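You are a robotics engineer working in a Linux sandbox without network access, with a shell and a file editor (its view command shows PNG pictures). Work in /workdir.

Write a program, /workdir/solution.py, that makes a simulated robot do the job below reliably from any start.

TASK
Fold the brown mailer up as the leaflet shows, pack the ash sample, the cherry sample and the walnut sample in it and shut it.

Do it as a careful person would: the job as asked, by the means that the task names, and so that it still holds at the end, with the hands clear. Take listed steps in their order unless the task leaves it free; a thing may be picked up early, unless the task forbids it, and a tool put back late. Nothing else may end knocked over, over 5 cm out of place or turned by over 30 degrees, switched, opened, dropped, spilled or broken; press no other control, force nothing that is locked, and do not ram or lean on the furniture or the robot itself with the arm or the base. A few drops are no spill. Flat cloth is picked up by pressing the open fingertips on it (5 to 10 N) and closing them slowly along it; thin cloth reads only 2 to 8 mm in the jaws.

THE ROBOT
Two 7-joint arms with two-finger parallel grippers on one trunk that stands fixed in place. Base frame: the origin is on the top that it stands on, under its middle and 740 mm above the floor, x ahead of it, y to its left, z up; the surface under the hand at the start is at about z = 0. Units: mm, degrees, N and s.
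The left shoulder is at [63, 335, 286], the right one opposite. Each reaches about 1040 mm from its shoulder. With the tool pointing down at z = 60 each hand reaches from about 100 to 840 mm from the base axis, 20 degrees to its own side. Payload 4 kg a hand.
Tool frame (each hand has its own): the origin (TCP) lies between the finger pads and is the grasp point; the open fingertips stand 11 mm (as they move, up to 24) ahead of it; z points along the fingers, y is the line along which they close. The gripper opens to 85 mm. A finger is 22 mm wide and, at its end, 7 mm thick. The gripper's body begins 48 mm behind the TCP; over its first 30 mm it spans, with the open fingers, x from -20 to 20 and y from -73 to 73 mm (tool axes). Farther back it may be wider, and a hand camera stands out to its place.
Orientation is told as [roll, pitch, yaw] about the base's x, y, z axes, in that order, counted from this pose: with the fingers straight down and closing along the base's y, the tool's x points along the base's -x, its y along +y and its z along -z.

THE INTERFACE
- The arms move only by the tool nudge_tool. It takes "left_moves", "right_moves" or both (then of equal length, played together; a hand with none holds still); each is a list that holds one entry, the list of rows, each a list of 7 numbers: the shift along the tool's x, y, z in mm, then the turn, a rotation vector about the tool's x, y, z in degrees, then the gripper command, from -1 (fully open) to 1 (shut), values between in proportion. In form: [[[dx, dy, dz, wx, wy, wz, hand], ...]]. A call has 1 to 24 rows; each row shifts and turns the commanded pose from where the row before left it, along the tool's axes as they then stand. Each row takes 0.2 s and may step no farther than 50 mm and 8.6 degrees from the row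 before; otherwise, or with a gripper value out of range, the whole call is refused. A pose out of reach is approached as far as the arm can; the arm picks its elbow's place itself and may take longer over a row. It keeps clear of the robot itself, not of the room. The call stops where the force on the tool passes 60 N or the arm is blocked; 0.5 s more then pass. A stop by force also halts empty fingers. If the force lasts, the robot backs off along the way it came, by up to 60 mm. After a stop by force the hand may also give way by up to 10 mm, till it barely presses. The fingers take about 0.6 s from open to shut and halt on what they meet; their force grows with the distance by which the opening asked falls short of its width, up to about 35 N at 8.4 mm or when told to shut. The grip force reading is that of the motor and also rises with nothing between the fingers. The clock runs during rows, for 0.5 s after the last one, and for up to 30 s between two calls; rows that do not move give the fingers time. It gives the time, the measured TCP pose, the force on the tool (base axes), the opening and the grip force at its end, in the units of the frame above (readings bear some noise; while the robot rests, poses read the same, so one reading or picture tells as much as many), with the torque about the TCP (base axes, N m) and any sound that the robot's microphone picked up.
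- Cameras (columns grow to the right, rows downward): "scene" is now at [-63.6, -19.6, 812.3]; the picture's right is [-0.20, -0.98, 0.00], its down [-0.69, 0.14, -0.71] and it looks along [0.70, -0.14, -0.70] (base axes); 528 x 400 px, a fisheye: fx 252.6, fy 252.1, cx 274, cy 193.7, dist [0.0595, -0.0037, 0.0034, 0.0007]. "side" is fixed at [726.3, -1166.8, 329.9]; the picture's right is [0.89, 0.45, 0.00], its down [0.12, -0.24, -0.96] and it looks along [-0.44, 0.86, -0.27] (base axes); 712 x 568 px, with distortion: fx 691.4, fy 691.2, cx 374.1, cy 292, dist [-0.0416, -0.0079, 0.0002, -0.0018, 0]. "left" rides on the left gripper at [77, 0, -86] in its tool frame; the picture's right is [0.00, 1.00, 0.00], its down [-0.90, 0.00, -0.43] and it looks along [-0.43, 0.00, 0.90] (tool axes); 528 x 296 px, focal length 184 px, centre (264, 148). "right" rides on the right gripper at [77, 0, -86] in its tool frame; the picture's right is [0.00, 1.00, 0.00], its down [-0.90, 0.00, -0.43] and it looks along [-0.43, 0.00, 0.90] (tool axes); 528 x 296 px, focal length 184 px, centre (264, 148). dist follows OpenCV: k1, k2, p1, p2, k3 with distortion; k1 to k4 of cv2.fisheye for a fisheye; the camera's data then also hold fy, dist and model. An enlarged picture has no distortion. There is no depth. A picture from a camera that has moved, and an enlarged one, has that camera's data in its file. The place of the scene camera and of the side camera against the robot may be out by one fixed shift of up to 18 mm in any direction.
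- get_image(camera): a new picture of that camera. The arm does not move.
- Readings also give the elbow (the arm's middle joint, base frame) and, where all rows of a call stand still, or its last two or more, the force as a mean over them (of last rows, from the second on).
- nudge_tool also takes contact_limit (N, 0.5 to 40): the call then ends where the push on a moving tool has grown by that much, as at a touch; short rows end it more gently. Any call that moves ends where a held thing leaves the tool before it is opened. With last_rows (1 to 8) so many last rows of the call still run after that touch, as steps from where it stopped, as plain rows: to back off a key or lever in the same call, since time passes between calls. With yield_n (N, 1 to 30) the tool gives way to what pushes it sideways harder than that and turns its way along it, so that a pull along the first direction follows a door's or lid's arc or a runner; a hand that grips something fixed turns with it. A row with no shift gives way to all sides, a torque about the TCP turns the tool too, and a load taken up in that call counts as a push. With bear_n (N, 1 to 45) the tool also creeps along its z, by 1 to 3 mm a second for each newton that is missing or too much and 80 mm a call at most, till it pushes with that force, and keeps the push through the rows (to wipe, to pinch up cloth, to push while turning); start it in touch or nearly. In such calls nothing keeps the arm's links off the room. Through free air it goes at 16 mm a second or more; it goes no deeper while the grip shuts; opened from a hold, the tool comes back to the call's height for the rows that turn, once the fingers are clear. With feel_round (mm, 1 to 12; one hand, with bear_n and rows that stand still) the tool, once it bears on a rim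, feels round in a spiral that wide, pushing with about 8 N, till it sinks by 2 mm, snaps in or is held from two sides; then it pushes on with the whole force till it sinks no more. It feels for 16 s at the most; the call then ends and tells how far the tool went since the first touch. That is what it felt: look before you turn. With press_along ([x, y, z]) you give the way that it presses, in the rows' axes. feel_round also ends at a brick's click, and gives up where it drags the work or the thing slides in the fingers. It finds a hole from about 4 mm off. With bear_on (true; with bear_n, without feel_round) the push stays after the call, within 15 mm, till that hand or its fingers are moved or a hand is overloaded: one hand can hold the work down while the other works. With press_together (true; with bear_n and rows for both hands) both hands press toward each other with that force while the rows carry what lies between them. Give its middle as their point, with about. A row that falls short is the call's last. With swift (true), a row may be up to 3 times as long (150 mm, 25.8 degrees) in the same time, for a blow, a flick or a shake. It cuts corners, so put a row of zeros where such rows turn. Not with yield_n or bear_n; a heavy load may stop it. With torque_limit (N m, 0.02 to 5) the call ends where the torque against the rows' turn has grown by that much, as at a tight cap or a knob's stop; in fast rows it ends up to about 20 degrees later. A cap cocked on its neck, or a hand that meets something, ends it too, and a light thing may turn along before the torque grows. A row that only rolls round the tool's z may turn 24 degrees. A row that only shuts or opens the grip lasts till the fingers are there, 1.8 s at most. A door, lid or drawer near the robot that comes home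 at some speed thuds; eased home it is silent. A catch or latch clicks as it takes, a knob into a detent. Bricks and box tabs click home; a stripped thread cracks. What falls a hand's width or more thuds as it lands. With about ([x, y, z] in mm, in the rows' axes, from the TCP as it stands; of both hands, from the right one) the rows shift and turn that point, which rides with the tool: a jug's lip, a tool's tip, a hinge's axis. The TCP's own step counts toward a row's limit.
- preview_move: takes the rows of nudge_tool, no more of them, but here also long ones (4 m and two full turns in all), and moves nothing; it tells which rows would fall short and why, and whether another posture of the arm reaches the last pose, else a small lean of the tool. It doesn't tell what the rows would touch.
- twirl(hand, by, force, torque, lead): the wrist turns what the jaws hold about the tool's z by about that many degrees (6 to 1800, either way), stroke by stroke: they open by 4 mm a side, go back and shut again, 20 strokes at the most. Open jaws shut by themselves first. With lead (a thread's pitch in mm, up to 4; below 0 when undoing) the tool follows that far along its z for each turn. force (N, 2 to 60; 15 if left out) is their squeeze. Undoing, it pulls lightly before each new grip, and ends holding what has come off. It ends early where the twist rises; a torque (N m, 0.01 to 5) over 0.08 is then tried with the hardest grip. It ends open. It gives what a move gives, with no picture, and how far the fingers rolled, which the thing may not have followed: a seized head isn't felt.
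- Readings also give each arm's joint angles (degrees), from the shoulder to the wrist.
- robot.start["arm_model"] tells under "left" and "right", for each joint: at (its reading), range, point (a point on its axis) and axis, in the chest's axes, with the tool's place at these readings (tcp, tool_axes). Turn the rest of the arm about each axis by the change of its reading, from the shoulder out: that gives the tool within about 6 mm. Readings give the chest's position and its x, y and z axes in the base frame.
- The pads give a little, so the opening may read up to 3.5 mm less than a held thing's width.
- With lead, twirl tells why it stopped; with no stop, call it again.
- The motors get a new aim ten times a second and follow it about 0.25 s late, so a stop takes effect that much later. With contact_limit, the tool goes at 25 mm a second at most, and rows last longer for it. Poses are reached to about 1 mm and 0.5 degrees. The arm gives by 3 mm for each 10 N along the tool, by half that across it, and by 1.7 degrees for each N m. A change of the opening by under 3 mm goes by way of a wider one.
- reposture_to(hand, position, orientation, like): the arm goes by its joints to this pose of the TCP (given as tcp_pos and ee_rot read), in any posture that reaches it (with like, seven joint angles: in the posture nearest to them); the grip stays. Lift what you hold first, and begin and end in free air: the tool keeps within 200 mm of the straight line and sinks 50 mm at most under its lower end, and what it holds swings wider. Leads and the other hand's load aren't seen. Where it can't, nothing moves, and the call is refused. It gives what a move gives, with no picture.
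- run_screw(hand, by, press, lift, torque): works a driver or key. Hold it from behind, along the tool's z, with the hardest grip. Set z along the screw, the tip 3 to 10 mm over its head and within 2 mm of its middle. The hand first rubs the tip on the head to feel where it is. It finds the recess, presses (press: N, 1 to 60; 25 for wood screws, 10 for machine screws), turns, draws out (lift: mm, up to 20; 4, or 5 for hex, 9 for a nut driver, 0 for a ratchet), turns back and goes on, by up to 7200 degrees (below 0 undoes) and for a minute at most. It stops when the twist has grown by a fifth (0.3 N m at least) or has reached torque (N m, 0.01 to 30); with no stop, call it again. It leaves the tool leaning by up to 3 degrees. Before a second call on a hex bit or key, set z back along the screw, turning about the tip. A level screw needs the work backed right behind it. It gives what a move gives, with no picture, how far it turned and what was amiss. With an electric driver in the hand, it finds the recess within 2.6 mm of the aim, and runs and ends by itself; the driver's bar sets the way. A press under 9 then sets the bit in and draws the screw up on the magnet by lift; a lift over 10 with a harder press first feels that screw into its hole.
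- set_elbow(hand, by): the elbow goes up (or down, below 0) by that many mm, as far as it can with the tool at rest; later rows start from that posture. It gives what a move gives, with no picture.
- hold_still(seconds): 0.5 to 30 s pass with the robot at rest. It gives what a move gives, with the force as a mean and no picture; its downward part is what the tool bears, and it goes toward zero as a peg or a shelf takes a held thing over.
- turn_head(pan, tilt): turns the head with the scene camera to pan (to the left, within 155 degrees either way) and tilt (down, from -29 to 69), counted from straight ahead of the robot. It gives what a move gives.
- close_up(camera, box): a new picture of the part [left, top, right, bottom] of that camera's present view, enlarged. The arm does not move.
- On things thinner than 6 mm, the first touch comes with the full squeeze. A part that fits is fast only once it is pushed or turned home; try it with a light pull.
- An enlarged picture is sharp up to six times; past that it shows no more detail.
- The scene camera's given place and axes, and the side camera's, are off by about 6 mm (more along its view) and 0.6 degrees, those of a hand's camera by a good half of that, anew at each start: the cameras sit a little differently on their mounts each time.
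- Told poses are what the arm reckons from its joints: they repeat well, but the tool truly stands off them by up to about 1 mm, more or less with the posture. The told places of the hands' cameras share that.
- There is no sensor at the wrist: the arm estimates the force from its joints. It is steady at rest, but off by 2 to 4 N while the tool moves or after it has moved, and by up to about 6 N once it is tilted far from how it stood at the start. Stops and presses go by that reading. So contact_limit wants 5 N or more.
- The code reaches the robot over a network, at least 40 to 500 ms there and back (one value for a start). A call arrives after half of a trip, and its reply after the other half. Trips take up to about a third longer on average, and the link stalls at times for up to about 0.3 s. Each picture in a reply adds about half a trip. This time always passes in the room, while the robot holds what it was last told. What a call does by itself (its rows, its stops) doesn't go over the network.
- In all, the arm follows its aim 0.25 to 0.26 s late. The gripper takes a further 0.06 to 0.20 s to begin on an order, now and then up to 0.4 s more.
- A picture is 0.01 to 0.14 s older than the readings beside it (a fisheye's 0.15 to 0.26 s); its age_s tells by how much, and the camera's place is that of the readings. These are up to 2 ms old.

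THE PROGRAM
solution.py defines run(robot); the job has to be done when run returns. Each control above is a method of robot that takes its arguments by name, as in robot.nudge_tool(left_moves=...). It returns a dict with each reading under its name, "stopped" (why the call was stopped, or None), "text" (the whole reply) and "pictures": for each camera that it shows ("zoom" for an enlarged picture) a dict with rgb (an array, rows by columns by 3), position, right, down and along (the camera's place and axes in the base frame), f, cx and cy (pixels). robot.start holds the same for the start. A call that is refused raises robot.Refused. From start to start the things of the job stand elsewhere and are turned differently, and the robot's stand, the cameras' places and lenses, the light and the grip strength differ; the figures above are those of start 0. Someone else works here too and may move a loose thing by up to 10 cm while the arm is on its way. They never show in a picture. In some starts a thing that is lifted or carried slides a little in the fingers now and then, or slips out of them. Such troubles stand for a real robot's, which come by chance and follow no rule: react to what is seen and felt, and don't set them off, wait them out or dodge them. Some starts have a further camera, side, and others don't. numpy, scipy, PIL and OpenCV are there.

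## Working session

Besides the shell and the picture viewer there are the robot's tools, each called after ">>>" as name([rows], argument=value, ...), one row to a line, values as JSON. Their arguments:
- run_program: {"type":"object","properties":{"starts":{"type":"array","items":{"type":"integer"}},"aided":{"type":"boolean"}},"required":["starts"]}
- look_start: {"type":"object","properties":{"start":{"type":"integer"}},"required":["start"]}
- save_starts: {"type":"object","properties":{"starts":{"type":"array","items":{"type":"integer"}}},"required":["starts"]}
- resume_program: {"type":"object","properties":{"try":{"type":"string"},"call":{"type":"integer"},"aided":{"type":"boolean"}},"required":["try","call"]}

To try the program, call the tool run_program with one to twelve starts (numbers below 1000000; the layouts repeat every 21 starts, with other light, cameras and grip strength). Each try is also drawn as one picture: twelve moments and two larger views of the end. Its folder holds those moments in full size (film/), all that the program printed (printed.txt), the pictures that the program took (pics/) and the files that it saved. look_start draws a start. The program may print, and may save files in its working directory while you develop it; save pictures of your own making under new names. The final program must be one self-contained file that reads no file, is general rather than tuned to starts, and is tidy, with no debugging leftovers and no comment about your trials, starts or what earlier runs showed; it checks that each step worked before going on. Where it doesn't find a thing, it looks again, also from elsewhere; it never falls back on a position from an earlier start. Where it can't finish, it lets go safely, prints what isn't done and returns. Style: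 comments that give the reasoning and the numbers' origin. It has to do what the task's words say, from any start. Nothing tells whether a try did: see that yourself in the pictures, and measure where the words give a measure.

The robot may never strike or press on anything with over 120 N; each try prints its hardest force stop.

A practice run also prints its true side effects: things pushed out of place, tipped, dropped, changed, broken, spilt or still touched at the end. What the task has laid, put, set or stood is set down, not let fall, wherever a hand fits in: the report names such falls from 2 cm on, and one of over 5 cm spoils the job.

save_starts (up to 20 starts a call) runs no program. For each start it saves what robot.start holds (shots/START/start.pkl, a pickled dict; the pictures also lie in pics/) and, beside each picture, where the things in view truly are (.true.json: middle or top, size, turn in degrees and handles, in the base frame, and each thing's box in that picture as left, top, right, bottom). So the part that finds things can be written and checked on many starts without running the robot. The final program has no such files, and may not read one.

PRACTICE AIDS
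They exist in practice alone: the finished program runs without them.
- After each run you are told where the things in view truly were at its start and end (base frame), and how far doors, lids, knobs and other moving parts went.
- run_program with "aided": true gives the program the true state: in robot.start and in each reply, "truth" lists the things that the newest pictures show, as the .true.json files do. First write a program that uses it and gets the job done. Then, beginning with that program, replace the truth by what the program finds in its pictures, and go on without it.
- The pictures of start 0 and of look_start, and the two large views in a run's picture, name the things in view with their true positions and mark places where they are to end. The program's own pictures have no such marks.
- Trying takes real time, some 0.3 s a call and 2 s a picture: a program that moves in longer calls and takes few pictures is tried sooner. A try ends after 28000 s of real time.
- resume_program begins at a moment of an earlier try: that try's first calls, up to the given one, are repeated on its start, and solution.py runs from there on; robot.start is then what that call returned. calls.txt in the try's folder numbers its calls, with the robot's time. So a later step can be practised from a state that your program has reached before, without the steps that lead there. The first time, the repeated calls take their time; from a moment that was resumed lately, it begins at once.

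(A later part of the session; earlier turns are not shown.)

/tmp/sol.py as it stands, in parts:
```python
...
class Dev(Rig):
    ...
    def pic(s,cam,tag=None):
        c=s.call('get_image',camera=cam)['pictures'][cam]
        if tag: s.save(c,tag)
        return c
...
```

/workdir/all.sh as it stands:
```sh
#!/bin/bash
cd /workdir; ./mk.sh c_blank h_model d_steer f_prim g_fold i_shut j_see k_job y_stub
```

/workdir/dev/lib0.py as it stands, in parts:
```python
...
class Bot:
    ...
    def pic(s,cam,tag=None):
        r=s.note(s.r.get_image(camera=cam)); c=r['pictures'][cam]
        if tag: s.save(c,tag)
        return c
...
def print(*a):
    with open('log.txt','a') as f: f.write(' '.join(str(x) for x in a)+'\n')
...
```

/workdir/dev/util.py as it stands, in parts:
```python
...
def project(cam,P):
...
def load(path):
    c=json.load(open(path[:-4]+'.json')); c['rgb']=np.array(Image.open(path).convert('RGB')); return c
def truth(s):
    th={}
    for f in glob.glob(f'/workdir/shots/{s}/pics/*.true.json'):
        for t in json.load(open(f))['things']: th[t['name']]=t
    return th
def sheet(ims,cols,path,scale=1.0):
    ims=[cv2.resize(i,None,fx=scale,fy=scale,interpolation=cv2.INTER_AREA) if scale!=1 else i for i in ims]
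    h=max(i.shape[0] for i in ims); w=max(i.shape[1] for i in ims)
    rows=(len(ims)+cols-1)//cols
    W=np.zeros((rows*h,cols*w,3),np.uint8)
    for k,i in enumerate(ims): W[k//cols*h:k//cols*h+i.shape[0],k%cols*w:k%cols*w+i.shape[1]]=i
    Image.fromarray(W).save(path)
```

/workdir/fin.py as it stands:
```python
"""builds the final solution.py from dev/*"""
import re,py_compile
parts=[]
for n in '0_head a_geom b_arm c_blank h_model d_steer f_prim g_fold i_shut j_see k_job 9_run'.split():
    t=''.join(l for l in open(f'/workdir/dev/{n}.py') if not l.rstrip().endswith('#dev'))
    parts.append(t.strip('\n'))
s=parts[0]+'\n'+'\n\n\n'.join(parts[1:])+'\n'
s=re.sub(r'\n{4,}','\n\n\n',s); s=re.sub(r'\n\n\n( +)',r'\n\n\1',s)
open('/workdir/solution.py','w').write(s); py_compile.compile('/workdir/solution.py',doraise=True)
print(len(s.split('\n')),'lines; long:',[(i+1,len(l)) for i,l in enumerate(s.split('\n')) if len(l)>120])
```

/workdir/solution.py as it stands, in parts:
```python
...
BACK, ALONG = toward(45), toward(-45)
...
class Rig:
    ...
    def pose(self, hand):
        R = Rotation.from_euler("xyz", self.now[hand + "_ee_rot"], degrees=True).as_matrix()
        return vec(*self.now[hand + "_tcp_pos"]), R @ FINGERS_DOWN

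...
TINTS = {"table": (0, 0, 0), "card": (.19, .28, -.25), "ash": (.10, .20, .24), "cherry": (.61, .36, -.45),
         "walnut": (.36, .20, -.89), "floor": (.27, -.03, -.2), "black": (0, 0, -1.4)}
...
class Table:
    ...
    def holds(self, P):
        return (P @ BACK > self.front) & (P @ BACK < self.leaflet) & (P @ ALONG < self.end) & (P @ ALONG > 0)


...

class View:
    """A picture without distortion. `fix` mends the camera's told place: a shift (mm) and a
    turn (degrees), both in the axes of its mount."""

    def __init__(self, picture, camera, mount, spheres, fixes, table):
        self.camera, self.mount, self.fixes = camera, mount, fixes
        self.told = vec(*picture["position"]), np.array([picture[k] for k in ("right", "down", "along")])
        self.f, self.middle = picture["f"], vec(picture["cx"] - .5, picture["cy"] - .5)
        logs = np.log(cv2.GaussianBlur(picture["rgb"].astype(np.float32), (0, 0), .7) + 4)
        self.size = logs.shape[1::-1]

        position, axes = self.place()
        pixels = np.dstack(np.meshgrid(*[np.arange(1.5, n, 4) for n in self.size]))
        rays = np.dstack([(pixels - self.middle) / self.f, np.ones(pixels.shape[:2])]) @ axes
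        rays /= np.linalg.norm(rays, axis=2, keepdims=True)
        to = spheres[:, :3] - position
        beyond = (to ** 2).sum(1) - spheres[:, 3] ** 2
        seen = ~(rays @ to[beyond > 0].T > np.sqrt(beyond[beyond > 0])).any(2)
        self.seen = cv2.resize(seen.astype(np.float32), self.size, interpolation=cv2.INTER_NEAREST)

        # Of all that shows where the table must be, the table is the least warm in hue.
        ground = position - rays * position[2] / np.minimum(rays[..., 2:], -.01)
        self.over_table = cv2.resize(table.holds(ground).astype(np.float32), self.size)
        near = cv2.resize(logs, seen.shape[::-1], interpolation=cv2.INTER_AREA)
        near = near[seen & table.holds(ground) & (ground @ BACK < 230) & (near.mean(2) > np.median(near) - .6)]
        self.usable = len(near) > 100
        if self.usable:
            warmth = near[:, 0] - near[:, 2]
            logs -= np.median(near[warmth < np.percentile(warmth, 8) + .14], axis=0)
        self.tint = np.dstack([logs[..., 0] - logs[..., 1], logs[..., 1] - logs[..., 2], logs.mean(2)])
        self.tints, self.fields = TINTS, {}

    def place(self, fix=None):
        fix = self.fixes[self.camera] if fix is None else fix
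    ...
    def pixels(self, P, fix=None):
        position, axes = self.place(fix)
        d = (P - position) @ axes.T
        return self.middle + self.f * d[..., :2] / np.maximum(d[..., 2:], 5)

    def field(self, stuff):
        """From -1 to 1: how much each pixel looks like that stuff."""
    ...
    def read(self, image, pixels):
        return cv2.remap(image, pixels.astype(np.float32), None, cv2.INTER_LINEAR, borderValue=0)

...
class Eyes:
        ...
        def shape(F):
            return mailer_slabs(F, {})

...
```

>>> save_starts(starts=[120,121,122,123,124,125,126,127,128,129,130,131,132,133,134,135,136,137,138,139])

```text
shots/120: start.pkl, pics/000_scene.true.json, pics/000_right.true.json, pics/000_left.true.json, pics/000_side.true.json
shots/121: start.pkl, pics/000_scene.true.json, pics/000_right.true.json, pics/000_left.true.json, pics/000_side.true.json
shots/122: start.pkl, pics/000_scene.true.json, pics/000_right.true.json, pics/000_left.true.json, pics/000_side.true.json
shots/123: start.pkl, pics/000_scene.true.json, pics/000_right.true.json, pics/000_left.true.json, pics/000_side.true.json
shots/124: start.pkl, pics/000_scene.true.json, pics/000_right.true.json, pics/000_left.true.json, pics/000_side.true.json
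shots/125: start.pkl, pics/000_scene.true.json, pics/000_right.true.json, pics/000_left.true.json, pics/000_side.true.json
shots/126: start.pkl, pics/000_scene.true.json, pics/000_right.true.json, pics/000_left.true.json, pics/000_side.true.json
shots/127: start.pkl, pics/000_scene.true.json, pics/000_right.true.json, pics/000_left.true.json, pics/000_side.true.json
shots/128: start.pkl, pics/000_scene.true.json, pics/000_right.true.json, pics/000_left.true.json, pics/000_side.true.json
shots/129: start.pkl, pics/000_scene.true.json, pics/000_right.true.json, pics/000_left.true.json, pics/000_side.true.json
shots/130: start.pkl, pics/000_scene.true.json, pics/000_right.true.json, pics/000_left.true.json, pics/000_side.true.json
shots/131: start.pkl, pics/000_scene.true.json, pics/000_right.true.json, pics/000_left.true.json, pics/000_side.true.json
shots/132: start.pkl, pics/000_scene.true.json, pics/000_right.true.json, pics/000_left.true.json, pics/000_side.true.json
shots/133: start.pkl, pics/000_scene.true.json, pics/000_right.true.json, pics/000_left.true.json, pics/000_side.true.json
shots/134: start.pkl, pics/000_scene.true.json, pics/000_right.true.json, pics/000_left.true.json, pics/000_side.true.json
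shots/135: start.pkl, pics/000_scene.true.json, pics/000_right.true.json, pics/000_left.true.json, pics/000_side.true.json
shots/136: start.pkl, pics/000_scene.true.json, pics/000_right.true.json, pics/000_left.true.json, pics/000_side.true.json
shots/137: start.pkl, pics/000_scene.true.json, pics/000_right.true.json, pics/000_left.true.json, pics/000_side.true.json
shots/138: start.pkl, pics/000_scene.true.json, pics/000_right.true.json, pics/000_left.true.json, pics/000_side.true.json
shots/139: start.pkl, pics/000_scene.true.json, pics/000_right.true.json, pics/000_left.true.json, pics/000_side.true.json
```

>>> save_starts(starts=[140,141,142,143,144,145,146,147,148,149,150,151,152,153,154,155,156,157,158,25])

```text
shots/140: start.pkl, pics/000_scene.true.json, pics/000_right.true.json, pics/000_left.true.json, pics/000_side.true.json
shots/141: start.pkl, pics/000_scene.true.json, pics/000_right.true.json, pics/000_left.true.json, pics/000_side.true.json
shots/142: start.pkl, pics/000_scene.true.json, pics/000_right.true.json, pics/000_left.true.json, pics/000_side.true.json
shots/143: start.pkl, pics/000_scene.true.json, pics/000_right.true.json, pics/000_left.true.json, pics/000_side.true.json
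shots/144: start.pkl, pics/000_scene.true.json, pics/000_right.true.json, pics/000_left.true.json, pics/000_side.true.json
shots/145: start.pkl, pics/000_scene.true.json, pics/000_right.true.json, pics/000_left.true.json, pics/000_side.true.json
shots/146: start.pkl, pics/000_scene.true.json, pics/000_right.true.json, pics/000_left.true.json, pics/000_side.true.json
shots/147: start.pkl, pics/000_scene.true.json, pics/000_right.true.json, pics/000_left.true.json, pics/000_side.true.json
shots/148: start.pkl, pics/000_scene.true.json, pics/000_right.true.json, pics/000_left.true.json, pics/000_side.true.json
shots/149: start.pkl, pics/000_scene.true.json, pics/000_right.true.json, pics/000_left.true.json, pics/000_side.true.json
shots/150: start.pkl, pics/000_scene.true.json, pics/000_right.true.json, pics/000_left.true.json, pics/000_side.true.json
shots/151: start.pkl, pics/000_scene.true.json, pics/000_right.true.json, pics/000_left.true.json, pics/000_side.true.json
shots/152: start.pkl, pics/000_scene.true.json, pics/000_right.true.json, pics/000_left.true.json, pics/000_side.true.json
shots/153: start.pkl, pics/000_scene.true.json, pics/000_right.true.json, pics/000_left.true.json, pics/000_side.true.json
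shots/154: start.pkl, pics/000_scene.true.json, pics/000_right.true.json, pics/000_left.true.json, pics/000_side.true.json
shots/155: start.pkl, pics/000_scene.true.json, pics/000_right.true.json, pics/000_left.true.json, pics/000_side.true.json
shots/156: start.pkl, pics/000_scene.true.json, pics/000_right.true.json, pics/000_left.true.json, pics/000_side.true.json
shots/157: start.pkl, pics/000_scene.true.json, pics/000_right.true.json, pics/000_left.true.json, pics/000_side.true.json
shots/158: start.pkl, pics/000_scene.true.json, pics/000_right.true.json, pics/000_left.true.json, pics/000_side.true.json
shots/25: start.pkl, pics/000_scene.true.json, pics/000_right.true.json, pics/000_left.true.json, pics/000_side.true.json
```

```bash
cd /workdir && cat dev/pre.py dev/util.py | head -60; cat runs/062_start25/pics/023_right.json; python3 - <<'EOF'
from PIL import Image
import numpy as np
im=np.array(Image.open('/workdir/runs/062_start25/pics/023_right.png').convert('RGB')).astype(float)
def t(x,y,r=3):
    l=np.log(im[y-r:y+r,x-r:x+r].mean((0,1))+4); return np.array([l[0]-l[1],l[1]-l[2],l.mean()])
ref=t(250,130)
for n,p in dict(blue=(250,130),blue2=(120,90),warm=(350,50),warm2=(380,130),mid=(290,110),ash=(310,98),cherry=(220,80),card=(280,200),floor=(450,130),floor2=(250,10),pallet=(330,20)).items(): print(n,(t(*p)-ref).round(2))
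EOF
```

```text
import sys,runpy,itertools,time,numpy as np
sys.path.insert(0,'/workdir/dev'); import coll
G=runpy.run_path('/workdir/solution.py'); coll.load(G); globals().update({k:v for k,v in G.items() if k[0]!='_' and k!='print'})
def margin(hand,p,R): return max(spare(joints(hand,p,R,0,f)) for f in(0,1))
import numpy as np, cv2, json, glob, pickle
from PIL import Image
def project(cam,P):
    P=np.asarray(P,float)
    d=P-np.array(cam['position'])
    x=d@np.array(cam['right']); y=d@np.array(cam['down']); z=d@np.array(cam['along'])
    ok=z>5
    zz=np.where(ok,z,1)
    a,b=x/zz,y/zz
    m=cam.get('model')
    if m=='fisheye':
        r=np.hypot(x,y)+1e-9; th=np.arctan2(r,z); k=cam['dist']
        td=th*(1+k[0]*th**2+k[1]*th**4+k[2]*th**6+k[3]*th**8)
        a,b=x/r*td,y/r*td; ok=th<1.4
    elif m=='radial':
        k1,k2,p1,p2,k3=cam['dist']; r2=a*a+b*b
        ok&=r2<1.2
        s=1+k1*r2+k2*r2**2+k3*r2**3
        a,b=a*s+2*p1*a*b+p2*(r2+2*a*a), b*s+p1*(r2+2*b*b)+2*p2*a*b
    u=cam['cx']+cam['f']*a; v=cam['cy']+cam.get('fy',cam['f'])*b
    return np.where(ok,u,-1e4),np.where(ok,v,-1e4)
def topview(cam,x0=-250,x1=900,y0=-950,y1=450,res=2.0,z=0):
    # picture: up = +x, left = +y
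    xs=np.arange(x1,x0,-res); ys=np.arange(y1,y0,-res)
    X,Y=np.meshgrid(xs,ys,indexing='ij')
    u,v=project(cam,np.stack([X,Y,np.full_like(X,z)],-1))
    return cv2.remap(cam['rgb'],(u-.5).astype(np.float32),(v-.5).astype(np.float32),cv2.INTER_LINEAR)
def load(path):
    c=json.load(open(path[:-4]+'.json')); c['rgb']=np.array(Image.open(path).convert('RGB')); return c
def truth(s):
    th={}
    for f in glob.glob(f'/workdir/shots/{s}/pics/*.true.json'):
        for t in json.load(open(f))['things']: th[t['name']]=t
    return th
def sheet(ims,cols,path,scale=1.0):
    ims=[cv2.resize(i,None,fx=scale,fy=scale,interpolation=cv2.INTER_AREA) if scale!=1 else i for i in ims]
    h=max(i.shape[0] for i in ims); w=max(i.shape[1] for i in ims)
    rows=(len(ims)+cols-1)//cols
    W=np.zeros((rows*h,cols*w,3),np.uint8)
    for k,i in enumerate(ims): W[k//cols*h:k//cols*h+i.shape[0],k%cols*w:k%cols*w+i.shape[1]]=i
    Image.fromarray(W).save(path)
{"position": [620.0, -648.6, 387.5], "right": [-0.7064, -0.7079, 0.0006], "down": [-0.6388, 0.6379, 0.43], "along": [-0.3048, 0.3033, -0.9029], "f": 184.3, "cx": 264.0, "cy": 148.0, "age_s": 0.045}blue [0. 0. 0.]
blue2 [ 0.    0.   -0.06]
warm [0.09 0.08 0.07]
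warm2 [ 0.23  0.06 -0.05]
mid [ 0.07  0.07 -0.1 ]
ash [0.19 0.31 0.19]
cherry [ 0.71  0.44 -0.56]
card [ 0.16  0.22 -0.19]
floor [0.23 0.07 0.24]
floor2 [ 0.28  0.32 -0.67]
pallet [ 0.28  0.29 -0.17]
```

```bash
cd /workdir && cat > /tmp/tv.py <<'EOF'
import sys; sys.path.insert(0,'/workdir/dev')
from util import *
B=np.array([1,1,0])/2**.5; A=np.array([1,-1,0])/2**.5
out=[]
for s in [25]+list(range(100,159)):
    st=pickle.load(open(f'/workdir/shots/{s}/start.pkl','rb')); c=st['pictures']['side']
    b=np.arange(330,-330,-5.); a=np.arange(60,1060,5.)
    P=b[:,None,None]*B+a[None,:,None]*A
    u,v=project(c,P); im=cv2.remap(c['rgb'],u.astype(np.float32),v.astype(np.float32),cv2.INTER_LINEAR)
    l=np.log(im.astype(np.float32)+4); l-=np.median(l[70:110,150:175].reshape(-1,3),axis=0); m=l.mean(2,keepdims=True)
    im=np.clip(140*np.exp(m*.7+(l-m)*2.2),0,255).astype(np.uint8).copy()
    cv2.putText(im,str(s),(2,12),0,.45,(255,255,0),1); out.append(im)
sheet(out,8,'/tmp/tv.png')
EOF
python3 /tmp/tv.py
```

```text
(no output)
```

View /tmp/tv.png

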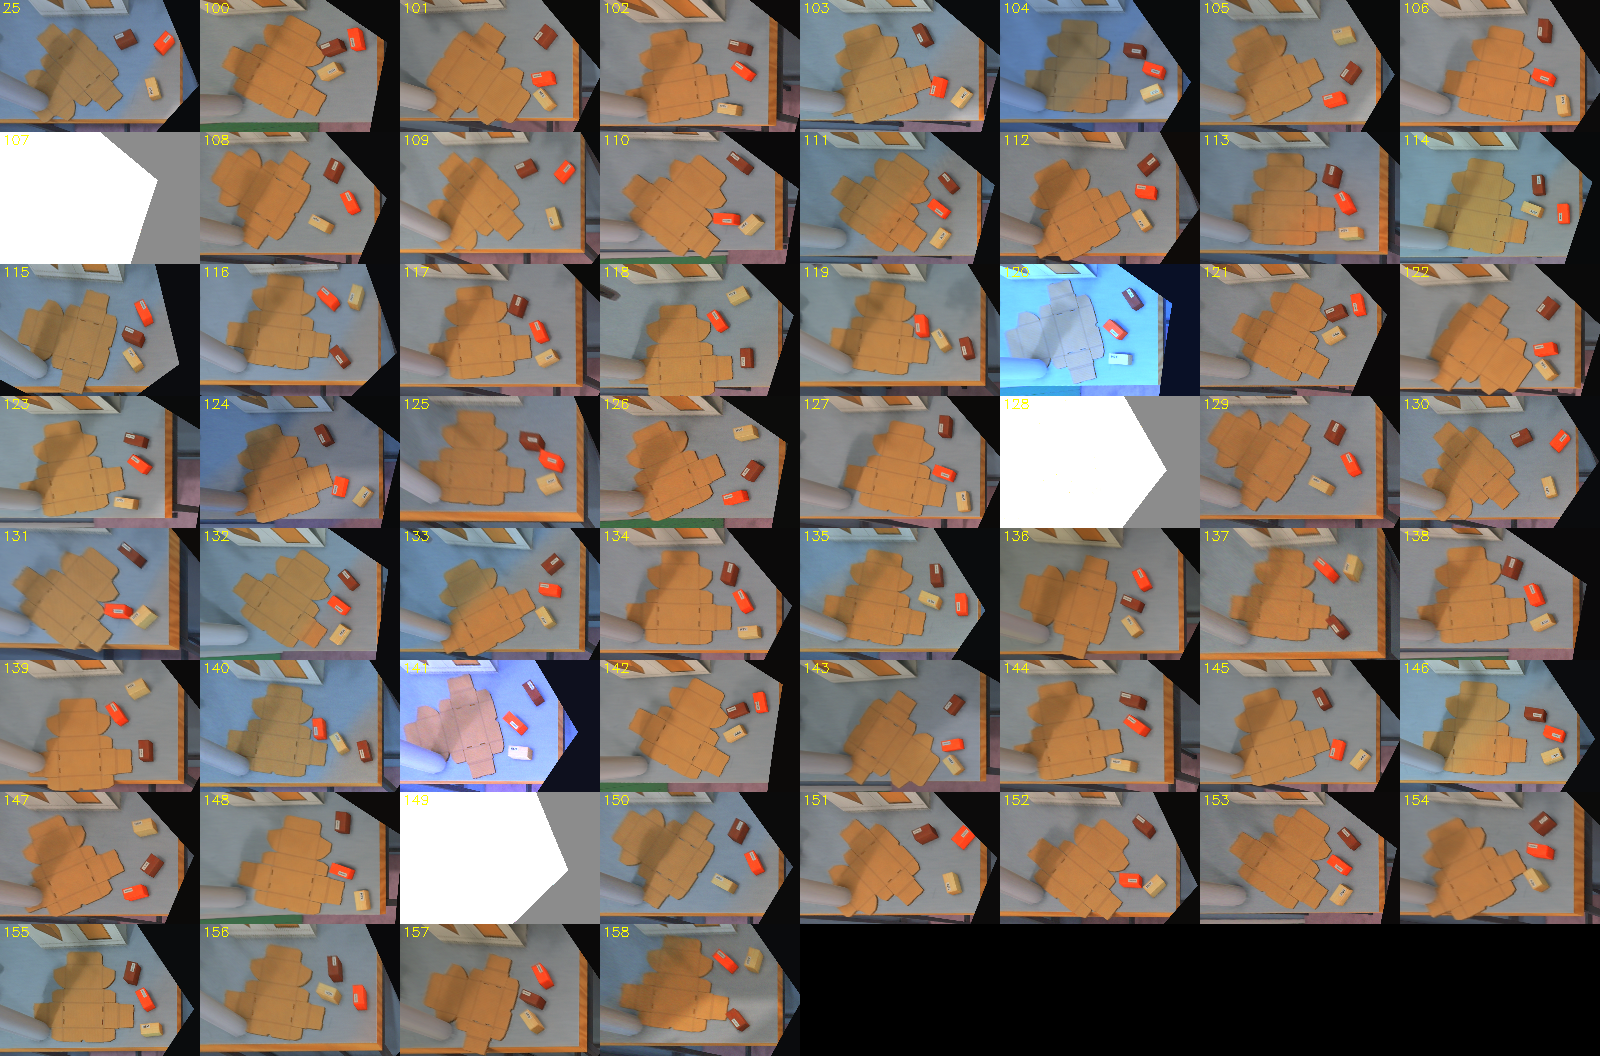

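```bash
cd /workdir && cp solution.py /tmp/sol_062.py && cat > /tmp/t4.py <<'EOF'
def sub(f,a,b):
    p=f'/workdir/dev/{f}.py'; s=open(p).read()
    assert s.count(a)==1,(f,s.count(a),a)
    open(p,'w').write(s.replace(a,b))
sub('j_see','''        # Of all that shows where the table must be, the table is the least warm in hue.
        ground = position - rays * position[2] / np.minimum(rays[..., 2:], -.01)
        self.over_table = cv2.resize(table.holds(ground).astype(np.float32), self.size)
        near = cv2.resize(logs, seen.shape[::-1], interpolation=cv2.INTER_AREA)
        near = near[seen & table.holds(ground) & (ground @ BACK < 230) & (near.mean(2) > np.median(near) - .6)]
        self.usable = len(near) > 100
        if self.usable:
            warmth = near[:, 0] - near[:, 2]
            logs -= np.median(near[warmth < np.percentile(warmth, 8) + .14], axis=0)
        self.tint = np.dstack([logs[..., 0] - logs[..., 1], logs[..., 1] - logs[..., 2], logs.mean(2)])
        self.tints, self.fields = TINTS, {}
''','''        ground = position - rays * position[2] / np.minimum(rays[..., 2:], -.01)
        self.over_table = cv2.resize(table.holds(ground).astype(np.float32), self.size)
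        self.tint = np.dstack([logs[..., 0] - logs[..., 1], logs[..., 1] - logs[..., 2], logs.mean(2)])
        coarse = cv2.resize(self.tint, seen.shape[::-1], interpolation=cv2.INTER_AREA)
        lit = coarse[..., 2] > np.median(coarse[..., 2]) - .6
        where = seen & lit & table.holds(ground) & (ground @ BACK < 230)    # 230: short of the leaflet
        self.usable = where.sum() > 100
        if self.usable:
            cells_a_mm = self.f / 4 / np.median(np.linalg.norm(ground[where] - position, axis=1))
            self.tint -= cv2.resize(table_tint(coarse, where, 20 * cells_a_mm), self.size)
        self.tints, self.fields = TINTS, {}
''')
sub('j_see','''class View:
''','''def table_tint(tint, where, reach):
    """The tint that the bare table has, or would have, all over a picture. Of all that shows
    `where` the table must be, it is the least warm in hue. Lamps and daylight make that hue drift
    across the table, but gently, while the things on it differ by 0.2 and more at once. So the
    bare part is grown from there, by `reach` or so at a time, over all that is within 0.07."""
    warmth = tint[..., 0] + tint[..., 1]
    bare = where & (warmth < np.percentile(warmth[where], 8) + .14)
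    overall = np.median(tint[bare], axis=0)
    local = np.zeros_like(tint) + overall
    for _ in range(6):
        weight = cv2.erode(bare.astype(np.float32), np.ones((3, 3)))    # not the rims of the things
        sums = np.dstack([(tint[..., :2] - overall[:2]) * weight[..., None], weight])
        sums = cv2.GaussianBlur(sums, (0, 0), reach) + cv2.GaussianBlur(sums, (0, 0), 4 * reach) / 20
        local[..., :2] = overall[:2] + sums[..., :2] / (sums[..., 2:] + 1e-3)
        bare = where & (abs(tint - local)[..., :2].max(2) < .07)
    return local


class View:
''')
EOF
python3 /tmp/t4.py && python3 fin.py && cat > /tmp/wb.py <<'EOF'
import sys,runpy,time; sys.path.insert(0,'/workdir/dev')
from util import *
Gs=[runpy.run_path('/tmp/sol_062.py'),runpy.run_path('/workdir/solution.py')]
def mk(G,pic,now,cam,end=1100):
    class FR: pose=G['Rig'].pose; width=G['Rig'].width
    r=FR(); r.now=now
    return G['View'](pic,cam,np.eye(3),G['robot_spheres'](r),{cam:np.zeros(6)},G['Table'](400,end))
res={}; ims=[]
for s in list(range(20))+[25]+list(range(100,159)):
    st=pickle.load(open(f'/workdir/shots/{s}/start.pkl','rb')); tr=truth(s); row=[]
    for gi,G in enumerate(Gs):
        for cam in('right','left'):
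            t0=time.time(); v=mk(G,st['pictures'][cam],st,cam); dt=time.time()-t0
            if not v.usable: continue
            for n in G['WOODS']:
                t=tr[n+' sample']; F=G['Frame'](t['centre'],t['yaw'])
                P=F.out([[(u,w,16) for u in np.linspace(-36,36,13)] for w in np.linspace(-15,15,7)]); px=v.pixels(P)
                if v.read(v.seen,px).min()>.99 and cam=='right':
                    T=v.read(v.tint,px).reshape(-1,3); w=T[:,0]+T[:,1]; res.setdefault((gi,n),[]).append((*np.median(T[w>=np.percentile(w,35)],axis=0),v.read(v.field(n),px).mean(),s))
            if s in(25,104,124,133,140,158) and cam=='right':
                if not gi: row.append(st['pictures'][cam]['rgb'])
                row.append(np.clip(np.dstack([v.field('card'),v.field('table'),v.field('ash')])*127+127,0,255).astype(np.uint8)//np.where(v.seen>.5,1,3).astype(np.uint8)[...,None])
    ims+=row
sheet(ims,3,'/tmp/wb.png',.75)
np.set_printoptions(precision=2,suppress=True,linewidth=150)
for k,a in res.items():
    a=np.array(a); print(k,len(a),'med',np.median(a[:,:3],0),'min',a[:,:3].min(0),'max',a[:,:3].max(0),'worst',[(int(r[4]),round(r[3],2)) for r in a[a[:,3].argsort()[:5]]])
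print(dt)
EOF
python3 /tmp/wb.py
```

```text
1836 lines; long: []
(0, 'ash') 76 med [0.1  0.21 0.22] min [0.04 0.18 0.02] max [0.21 0.31 0.58] worst [(25, np.float64(-0.08)), (133, np.float64(-0.05)), (19, np.float64(0.13)), (132, np.float64(0.41)), (140, np.float64(0.51))]
(0, 'cherry') 70 med [ 0.63  0.38 -0.48] min [ 0.56  0.28 -0.58] max [ 0.76  0.5  -0.13] worst [(157, np.float64(0.2)), (137, np.float64(0.48)), (25, np.float64(0.52)), (13, np.float64(0.52)), (143, np.float64(0.55))]
(1, 'ash') 76 med [0.1  0.21 0.22] min [0.04 0.19 0.02] max [0.11 0.23 0.6 ] worst [(13, np.float64(0.74)), (158, np.float64(0.91)), (132, np.float64(0.94)), (0, np.float64(0.96)), (145, np.float64(0.98))]
(1, 'cherry') 70 med [ 0.62  0.37 -0.48] min [ 0.56  0.28 -0.58] max [ 0.67  0.41 -0.13] worst [(157, np.float64(0.21)), (137, np.float64(0.48)), (13, np.float64(0.51)), (25, np.float64(0.51)), (143, np.float64(0.55))]
(0, 'walnut') 61 med [ 0.37  0.21 -0.92] min [ 0.28  0.1  -0.99] max [ 0.48  0.28 -0.61] worst [(143, np.float64(-0.34)), (133, np.float64(0.01)), (5, np.float64(0.43)), (156, np.float64(0.46)), (6, np.float64(0.51))]
(1, 'walnut') 61 med [ 0.37  0.21 -0.92] min [ 0.27  0.11 -0.99] max [ 0.39  0.24 -0.61] worst [(143, np.float64(0.13)), (111, np.float64(0.22)), (5, np.float64(0.44)), (156, np.float64(0.46)), (6, np.float64(0.5))]
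0.011842727661132812
```

View /tmp/wb.png

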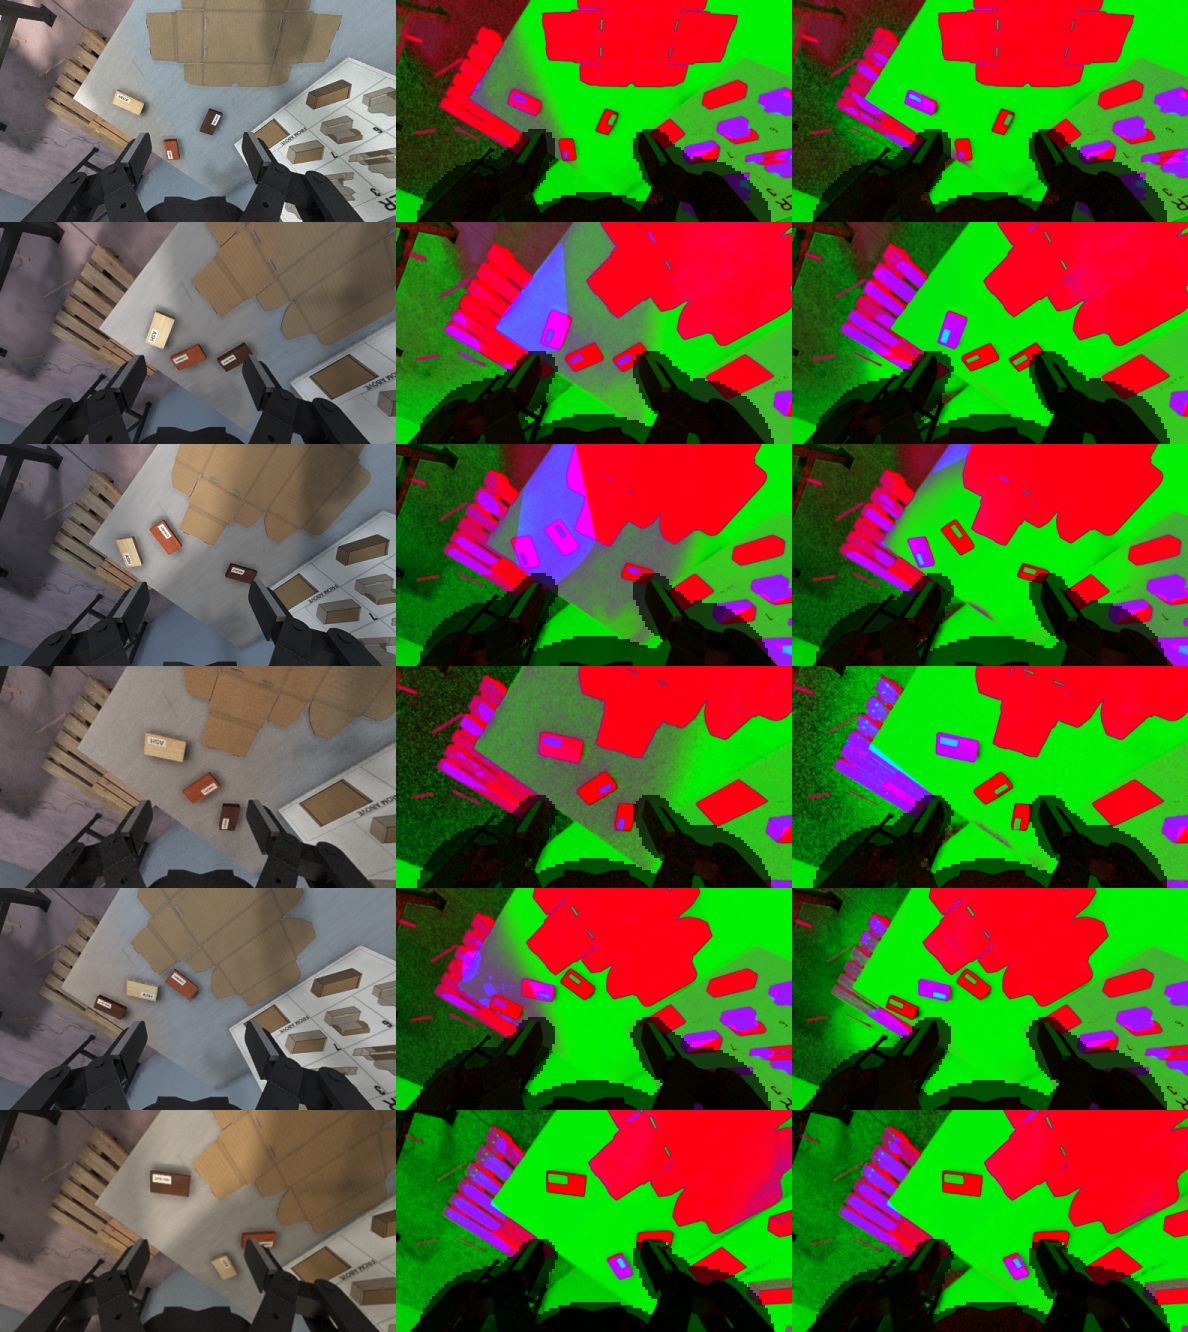

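```bash
cd /workdir && ls runs/061_start1/*.pkl | sed 's/.*\///' | tr '\n' ' ' | cut -c1-700; echo; cat > /tmp/reg.py <<'EOF'
import sys,runpy,glob,os,re; sys.path.insert(0,'/workdir/dev')
from util import *
from multiprocessing import Pool
Gs=[runpy.run_path(f) for f in('/tmp/sol_062.py','/workdir/solution.py')]
def views(G,d,table,fixes=None):
    class FR: pose=G['Rig'].pose; width=G['Rig'].width
    out=[]
    for p in d['pics']:
        r=FR(); r.now=p['now']; pic=dict(p['pic'],rgb=cv2.imdecode(np.frombuffer(p['png'],np.uint8),1))
        v=G['View'](pic,p['camera'],r.pose(p['camera'])[1] if p['camera']!='scene' else np.eye(3),G['robot_spheres'](r),fixes or d['fixes'],table); v.rgb=pic['rgb']; out.append(v)
    return out
def surveyviews(G,run):
    fs=sorted(glob.glob(run+'/v*.pkl')); k=next(i for i,f in enumerate(fs) if 'sample' in f)
    ds=[pickle.load(open(f,'rb')) for f in fs[:k+1]]; fx=ds[-1]['fixes']; T=G['Table']()
    vs=[views(G,d,T,fx) for d in ds]
    return [v[0] for v in vs[1:] if v[0].camera=='right']+[vs[-1][1]]
def one(run):
    o=os.path.basename(run)
    for G in Gs:
        t=G['survey_table'](surveyviews(G,run)); o+='  end %.0f leaflet %.0f |'%(t.end,t.leaflet)
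    return o
if __name__=='__main__':
    runs=[r for a in sys.argv[1:] for r in sorted(glob.glob(f'/workdir/runs/{a}_*')) if glob.glob(r+'/v*sample*.pkl')]
    with Pool(4) as p: print('\n'.join(p.map(one,runs)))
EOF
nproc; python3 /tmp/reg.py 058 059 060 061
```

```text
v001_blank.pkl v002_blank.pkl v003_blank.pkl v004_sample_ash.pkl v005_sample_cherry.pkl v006_sample_walnut.pkl v007_sample_cherry.pkl v008_sample_cherry.pkl v009_sample_cherry.pkl v010_sample_walnut.pkl v011_sample_walnut.pkl v012_sample_walnut.pkl v013_blank.pkl v014_blank.pkl v015_blank.pkl v016_blank.pkl v017_blank.pkl v018_blank.pkl v019_blank.pkl v020_mailer.pkl v021_mailer.pkl v022_mailer.pkl v023_mailer.pkl v024_mailer.pkl v025_mailer.pkl v026_mailer.pkl v027_mailer.pkl v028_mailer.pkl v029_mailer.pkl v030_mailer.pkl v031_mailer.pkl v032_mailer.pkl v033_mailer.pkl v034_mailer.pkl v035_mailer.pkl v036_sample_ash.pkl v037_sample_ash.pkl v038_mailer.pkl v039_mailer.pkl v040_contents.pkl 

2
058_start0  end 952 leaflet 224 |  end 952 leaflet 224 |
058_start1  end 952 leaflet 240 |  end 952 leaflet 240 |
058_start2  end 752 leaflet 242 |  end 752 leaflet 242 |
058_start3  end 952 leaflet 250 |  end 952 leaflet 250 |
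058_start4  end 948 leaflet 232 |  end 948 leaflet 232 |
058_start5  end 952 leaflet 236 |  end 952 leaflet 236 |
058_start6  end 952 leaflet 236 |  end 952 leaflet 236 |
058_start7  end 952 leaflet 222 |  end 952 leaflet 222 |
061_start1  end 952 leaflet 240 |  end 952 leaflet 240 |
061_start11  end 952 leaflet 236 |  end 952 leaflet 236 |
061_start12  end 952 leaflet 230 |  end 952 leaflet 230 |
061_start13  end 952 leaflet 216 |  end 952 leaflet 216 |
061_start14  end 952 leaflet 214 |  end 952 leaflet 214 |
061_start15  end 852 leaflet 244 |  end 852 leaflet 244 |
061_start18  end 904 leaflet 228 |  end 904 leaflet 228 |
061_start4  end 952 leaflet 230 |  end 952 leaflet 230 |
061_start5  end 952 leaflet 240 |  end 952 leaflet 240 |
061_start6  end 952 leaflet 236 |  end 952 leaflet 236 |
061_start7  end 952 leaflet 222 |  end 952 leaflet 222 |
061_start8  end 952 leaflet 216 |  end 952 leaflet 216 |
```

```bash
cd /workdir && cp solution.py /tmp/sol_localwb.py && ./all.sh && python3 dry.py 17 | tail -2; cat sum.sh
```

```text
ok
calls 275 clock 558 elbow s max 328
#!/bin/bash
# usage: sum.sh NNN : the notable lines of each log
cd /workdir; for d in $(ls -d runs/$1_* | sort -V); do echo "== $d $(grep -o ' t[0-9]* ' $d/log.txt | tail -1) air$(grep -c '^air' $d/log.txt) strokes$(grep -c '^steer' $d/log.txt) grips$(grep -c '^gripped' $d/log.txt) $(grep -o 'jolts [0-9]*' $d/log.txt | tail -1) minq $(grep -o ' q0\.[0-9]*' $d/log.txt | sort | head -1)"; grep "LOST\|None \|passed its\|blocked\|out of reach\|^Stopped\|Error\|Not clearly\|thud\|crack" $d/log.txt | cut -c1-${2:-170}; done
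```

>>> run_program(starts=[25,104,124,133,140,146,158,143,111,131], aided=true)

```text
start 25: the program ran to its end; ended at 743 s after 463 calls; force stops 0; side effects: none; picture: runs/066_start25/film.png
truly, at the start (base frame, mm): brown mailer middle [315.0, -347.0, 2.0], turned 89.0 degrees; ash sample middle [493.0, -685.0, 8.0], turned -119.0 degrees; brown mailer inside top [311.0, -347.0, 3.0], turned 89.0 degrees; cherry sample middle [687.0, -565.0, 8.0], turned 4.0 degrees; walnut sample middle [568.0, -421.0, 8.0], turned 159.0 degrees; brown mailer left front ear middle [408.0, -476.0, 2.0], turned to -0.0 degrees (shut 90.0, open 0.0); leaflet middle [581.0, -116.0, 133.0], turned -43.0 degrees; brown mailer left outer wall middle [313.0, -485.0, 2.0], turned to 0.0 degrees (shut 90.0, open 0.0); brown mailer left wall top middle [312.0, -523.0, 2.0], turned to 0.0 degrees (shut 90.0, open 0.0); brown mailer front wall middle [411.0, -349.0, 2.0], turned to 0.0 degrees (shut 90.0, open 0.0); brown mailer left inner wall middle [311.0, -560.0, 2.0], turned to 0.0 degrees (shut 90.0, open 0.0); brown mailer right inner wall middle [319.0, -134.0, 2.0], turned to 0.0 degrees (shut 90.0, open 0.0); brown mailer right wall top middle [319.0, -171.0, 2.0], turned to 0.0 degrees (shut 90.0, open 0.0); brown mailer left back ear middle [218.0, -473.0, 2.0], turned to 0.0 degrees (shut 90.0, open 0.0); brown mailer right outer wall middle [318.0, -209.0, 2.0], turned to 0.0 degrees (shut 90.0, open 0.0); brown mailer right front ear middle [412.0, -221.0, 2.0], turned to -0.0 degrees (shut 90.0, open 0.0)
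truly, at the end (base frame, mm): brown mailer middle [461.0, -425.0, 2.0], turned 89.0 degrees; ash sample middle [457.0, -373.0, 11.0], turned -1.0 degrees; brown mailer inside top [457.0, -425.0, 3.0], turned 89.0 degrees; cherry sample middle [456.0, -479.0, 11.0], turned -1.0 degrees; walnut sample middle [453.0, -426.0, 11.0], turned 180.0 degrees; brown mailer right wall top middle [463.0, -325.0, 71.0], turned to 86.3 degrees (shut 90.0, open 0.0); brown mailer lid middle [455.0, -425.0, 68.0], turned to 96.1 degrees (shut 90.0, open 0.0); brown mailer right outer wall middle [463.0, -322.0, 36.0], turned to 89.6 degrees (shut 90.0, open 0.0); leaflet middle [581.0, -116.0, 133.0], turned -43.0 degrees; brown mailer right front ear middle [500.0, -326.0, 37.0], turned to 89.5 degrees (shut 90.0, open 0.0); brown mailer right inner wall middle [463.0, -329.0, 37.0], turned to 93.1 degrees (shut 90.0, open 0.0); brown mailer right lid wing middle [456.0, -333.0, 42.0], turned to 90.4 degrees (shut 90.0, open 0.0); brown mailer right back ear middle [427.0, -325.0, 37.0], turned to 89.5 degrees (shut 90.0, open 0.0); brown mailer left wall top middle [460.0, -526.0, 71.0], turned to 82.4 degrees (shut 90.0, open 0.0); brown mailer tuck flap middle [517.0, -426.0, 35.0], turned to 82.9 degrees (shut 90.0, open 0.0); brown mailer front wall middle [526.0, -426.0, 36.0], turned to 84.6 degrees (shut 90.0, open 0.0)
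truly, parts that move: brown mailer left front ear turns from 90 (shut) to 0 (open) degrees: -0 at the start, -19.7 to 151.7 on the way, 89.5 at the end; brown mailer left outer wall turns from 90 (shut) to 0 (open) degrees: 0 at the start, 0 to 90.8 on the way, 89.6 at the end; brown mailer left wall top turns from 90 (shut) to 0 (open) degrees: 0 at the start, -0.5 to 90.4 on the way, 82.4 at the end; brown mailer front wall turns from 90 (shut) to 0 (open) degrees: 0 at the start, 0 to 143.6 on the way, 84.6 at the end; brown mailer left inner wall turns from 90 (shut) to 0 (open) degrees: 0 at the start, 0 to 129.4 on the way, 96.9 at the end; brown mailer right inner wall turns from 90 (shut) to 0 (open) degrees: 0 at the start, 0 to 129.3 on the way, 93.1 at the end; brown mailer right wall top turns from 90 (shut) to 0 (open) degrees: 0 at the start, -0.1 to 91.3 on the way, 86.3 at the end; brown mailer left back ear turns from 90 (shut) to 0 (open) degrees: 0 at the start, -58.7 to 151.8 on the way, 89.5 at the end

start 104: the program ran to its end; ended at 850 s after 465 calls; force stops 0; side effects: none; picture: runs/066_start104/film.png
truly, at the start (base frame, mm): brown mailer middle [247.0, -407.0, 2.0], turned -49.0 degrees; ash sample middle [482.0, -709.0, 8.0], turned -24.0 degrees; brown mailer inside top [250.0, -404.0, 3.0], turned -49.0 degrees; cherry sample middle [565.0, -641.0, 8.0], turned -63.0 degrees; walnut sample middle [566.0, -511.0, 8.0], turned -53.0 degrees; brown mailer right inner wall middle [387.0, -567.0, 2.0], turned to 0.0 degrees (shut 90.0, open 0.0); brown mailer right wall top middle [362.0, -539.0, 2.0], turned to 0.0 degrees (shut 90.0, open 0.0); brown mailer right outer wall middle [338.0, -511.0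, 2.0], turned to 0.0 degrees (shut 90.0, open 0.0); leaflet middle [583.0, -113.0, 133.0], turned -45.0 degrees; brown mailer right front ear middle [259.0, -565.0, 2.0], turned to -0.0 degrees (shut 90.0, open 0.0); brown mailer right back ear middle [402.0, -441.0, 2.0], turned to 0.0 degrees (shut 90.0, open 0.0); brown mailer left lid wing middle [314.0, -192.0, 2.0], turned to 0.0 degrees (shut 90.0, open 0.0); brown mailer tuck flap middle [459.0, -222.0, 2.0], turned to -0.0 degrees (shut 90.0, open 0.0); brown mailer right lid wing middle [469.0, -370.0, 2.0], turned to 0.0 degrees (shut 90.0, open 0.0); brown mailer lid middle [391.0, -282.0, 2.0], turned to -0.0 degrees (shut 90.0, open 0.0); brown mailer left back ear middle [235.0, -248.0, 2.0], turned to 0.0 degrees (shut 90.0, open 0.0)
truly, at the end (base frame, mm): brown mailer middle [461.0, -425.0, 2.0], turned 89.0 degrees; ash sample middle [456.0, -372.0, 11.0], turned -1.0 degrees; brown mailer inside top [457.0, -425.0, 3.0], turned 89.0 degrees; cherry sample middle [454.0, -482.0, 11.0], turned -1.0 degrees; walnut sample middle [459.0, -426.0, 11.0], turned -1.0 degrees; brown mailer right wall top middle [462.0, -325.0, 71.0], turned to 88.2 degrees (shut 90.0, open 0.0); brown mailer lid middle [454.0, -425.0, 69.0], turned to 95.2 degrees (shut 90.0, open 0.0); brown mailer right outer wall middle [463.0, -321.0, 36.0], turned to 89.6 degrees (shut 90.0, open 0.0); leaflet middle [583.0, -113.0, 133.0], turned -45.0 degrees; brown mailer right front ear middle [499.0, -325.0, 37.0], turned to 89.5 degrees (shut 90.0, open 0.0); brown mailer right lid wing middle [456.0, -333.0, 43.0], turned to 90.7 degrees (shut 90.0, open 0.0); brown mailer right inner wall middle [462.0, -328.0, 37.0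], turned to 91.2 degrees (shut 90.0, open 0.0); brown mailer right back ear middle [426.0, -324.0, 37.0], turned to 89.5 degrees (shut 90.0, open 0.0); brown mailer left wall top middle [459.0, -525.0, 71.0], turned to 84.9 degrees (shut 90.0, open 0.0); brown mailer tuck flap middle [517.0, -426.0, 37.0], turned to 83.7 degrees (shut 90.0, open 0.0); brown mailer front wall middle [525.0, -426.0, 36.0], turned to 84.7 degrees (shut 90.0, open 0.0)
truly, parts that move: brown mailer right inner wall turns from 90 (shut) to 0 (open) degrees: 0 at the start, -0.1 to 131.8 on the way, 91.2 at the end; brown mailer right wall top turns from 90 (shut) to 0 (open) degrees: 0 at the start, -0.1 to 91.8 on the way, 88.2 at the end; brown mailer right outer wall turns from 90 (shut) to 0 (open) degrees: 0 at the start, 0 to 90.7 on the way, 89.6 at the end; brown mailer right front ear turns from 90 (shut) to 0 (open) degrees: -0 at the start, -17.9 to 152.6 on the way, 89.5 at the end; brown mailer right back ear turns from 90 (shut) to 0 (open) degrees: 0 at the start, -58.9 to 155.6 on the way, 89.5 at the end; brown mailer left lid wing turns from 90 (shut) to 0 (open) degrees: 0 at the start, 0 to 150.6 on the way, 89.3 at the end; brown mailer tuck flap turns from 90 (shut) to 0 (open) degrees: -0 at the start, -0 to 101.2 on the way, 83.7 at the end; brown mailer right lid wing turns from 90 (shut) to 0 (open) degrees: 0 at the start, -0.6 to 152.4 on the way, 90.7 at the end

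start 124: the program ran to its end; ended at 355 s after 197 calls; force stops 2, the hardest at 64 N; side effects: none; picture: runs/066_start124/film.png
truly, at the start (base frame, mm): brown mailer middle [246.0, -436.0, 2.0], turned -28.0 degrees; ash sample middle [506.0, -748.0, 8.0], turned 8.0 degrees; brown mailer inside top [248.0, -433.0, 3.0], turned -28.0 degrees; cherry sample middle [462.0, -636.0, 8.0], turned -149.0 degrees; walnut sample middle [584.0, -410.0, 8.0], turned -108.0 degrees; brown mailer right inner wall middle [435.0, -535.0, 2.0], turned to 0.0 degrees (shut 90.0, open 0.0); brown mailer right wall top middle [402.0, -518.0, 2.0], turned to 0.0 degrees (shut 90.0, open 0.0); brown mailer tuck flap middle [377.0, -187.0, 2.0], turned to -0.0 degrees (shut 90.0, open 0.0); brown mailer right outer wall middle [368.0, -500.0, 2.0], turned to 0.0 degrees (shut 90.0, open 0.0); leaflet middle [611.0, -135.0, 133.0], turned -44.0 degrees; brown mailer right front ear middle [315.0, -579.0, 2.0], turned to -0.0 degrees (shut 90.0, open 0.0); brown mailer right back ear middle [403.0, -411.0, 2.0], turned to 0.0 degrees (shut 90.0, open 0.0); brown mailer left lid wing middle [230.0, -212.0, 2.0], turned to 0.0 degrees (shut 90.0, open 0.0); brown mailer lid middle [334.0, -267.0, 2.0], turned to -0.0 degrees (shut 90.0, open 0.0); brown mailer front wall middle [202.0, -521.0, 2.0], turned to 0.0 degrees (shut 90.0, open 0.0); brown mailer right lid wing middle [439.0, -322.0, 2.0], turned to 0.0 degrees (shut 90.0, open 0.0)
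truly, at the end (base frame, mm): brown mailer middle [332.0, -289.0, 2.0], turned 150.0 degrees; ash sample middle [506.0, -748.0, 8.0], turned 8.0 degrees; brown mailer inside top [330.0, -293.0, 3.0], turned 150.0 degrees; cherry sample middle [471.0, -642.0, 8.0], turned -135.0 degrees; walnut sample middle [653.0, -487.0, 8.0], turned 45.0 degrees; brown mailer left inner wall middle [447.0, -355.0, 88.0], turned to 67.0 degrees (shut 90.0, open 0.0); brown mailer left lid wing middle [369.0, -463.0, 103.0], turned to 0.1 degrees (shut 90.0, open 0.0); brown mailer lid middle [266.0, -404.0, 103.0], turned to -34.9 degrees (shut 90.0, open 0.0); brown mailer left wall top middle [462.0, -364.0, 57.0], turned to 7.1 degrees (shut 90.0, open 0.0); brown mailer right lid wing middle [164.0, -346.0, 103.0], turned to 0.1 degrees (shut 90.0, open 0.0); brown mailer front wall middle [365.0, -231.0, 35.0], turned to 80.0 degrees (shut 90.0, open 0.0); brown mailer tuck flap middle [233.0, -462.0, 162.0], turned to 14.7 degrees (shut 90.0, open 0.0); brown mailer left back ear middle [397.0, -379.0, 42.0], turned to 87.3 degrees (shut 90.0, open 0.0); brown mailer right front ear middle [257.0, -164.0, 33.0], turned to -8.7 degrees (shut 90.0, open 0.0); brown mailer left front ear middle [439.0, -304.0, 39.0], turned to 89.3 degrees (shut 90.0, open 0.0); brown mailer back wall middle [296.0, -352.0, 34.0], turned to 71.3 degrees (shut 90.0, open 0.0)
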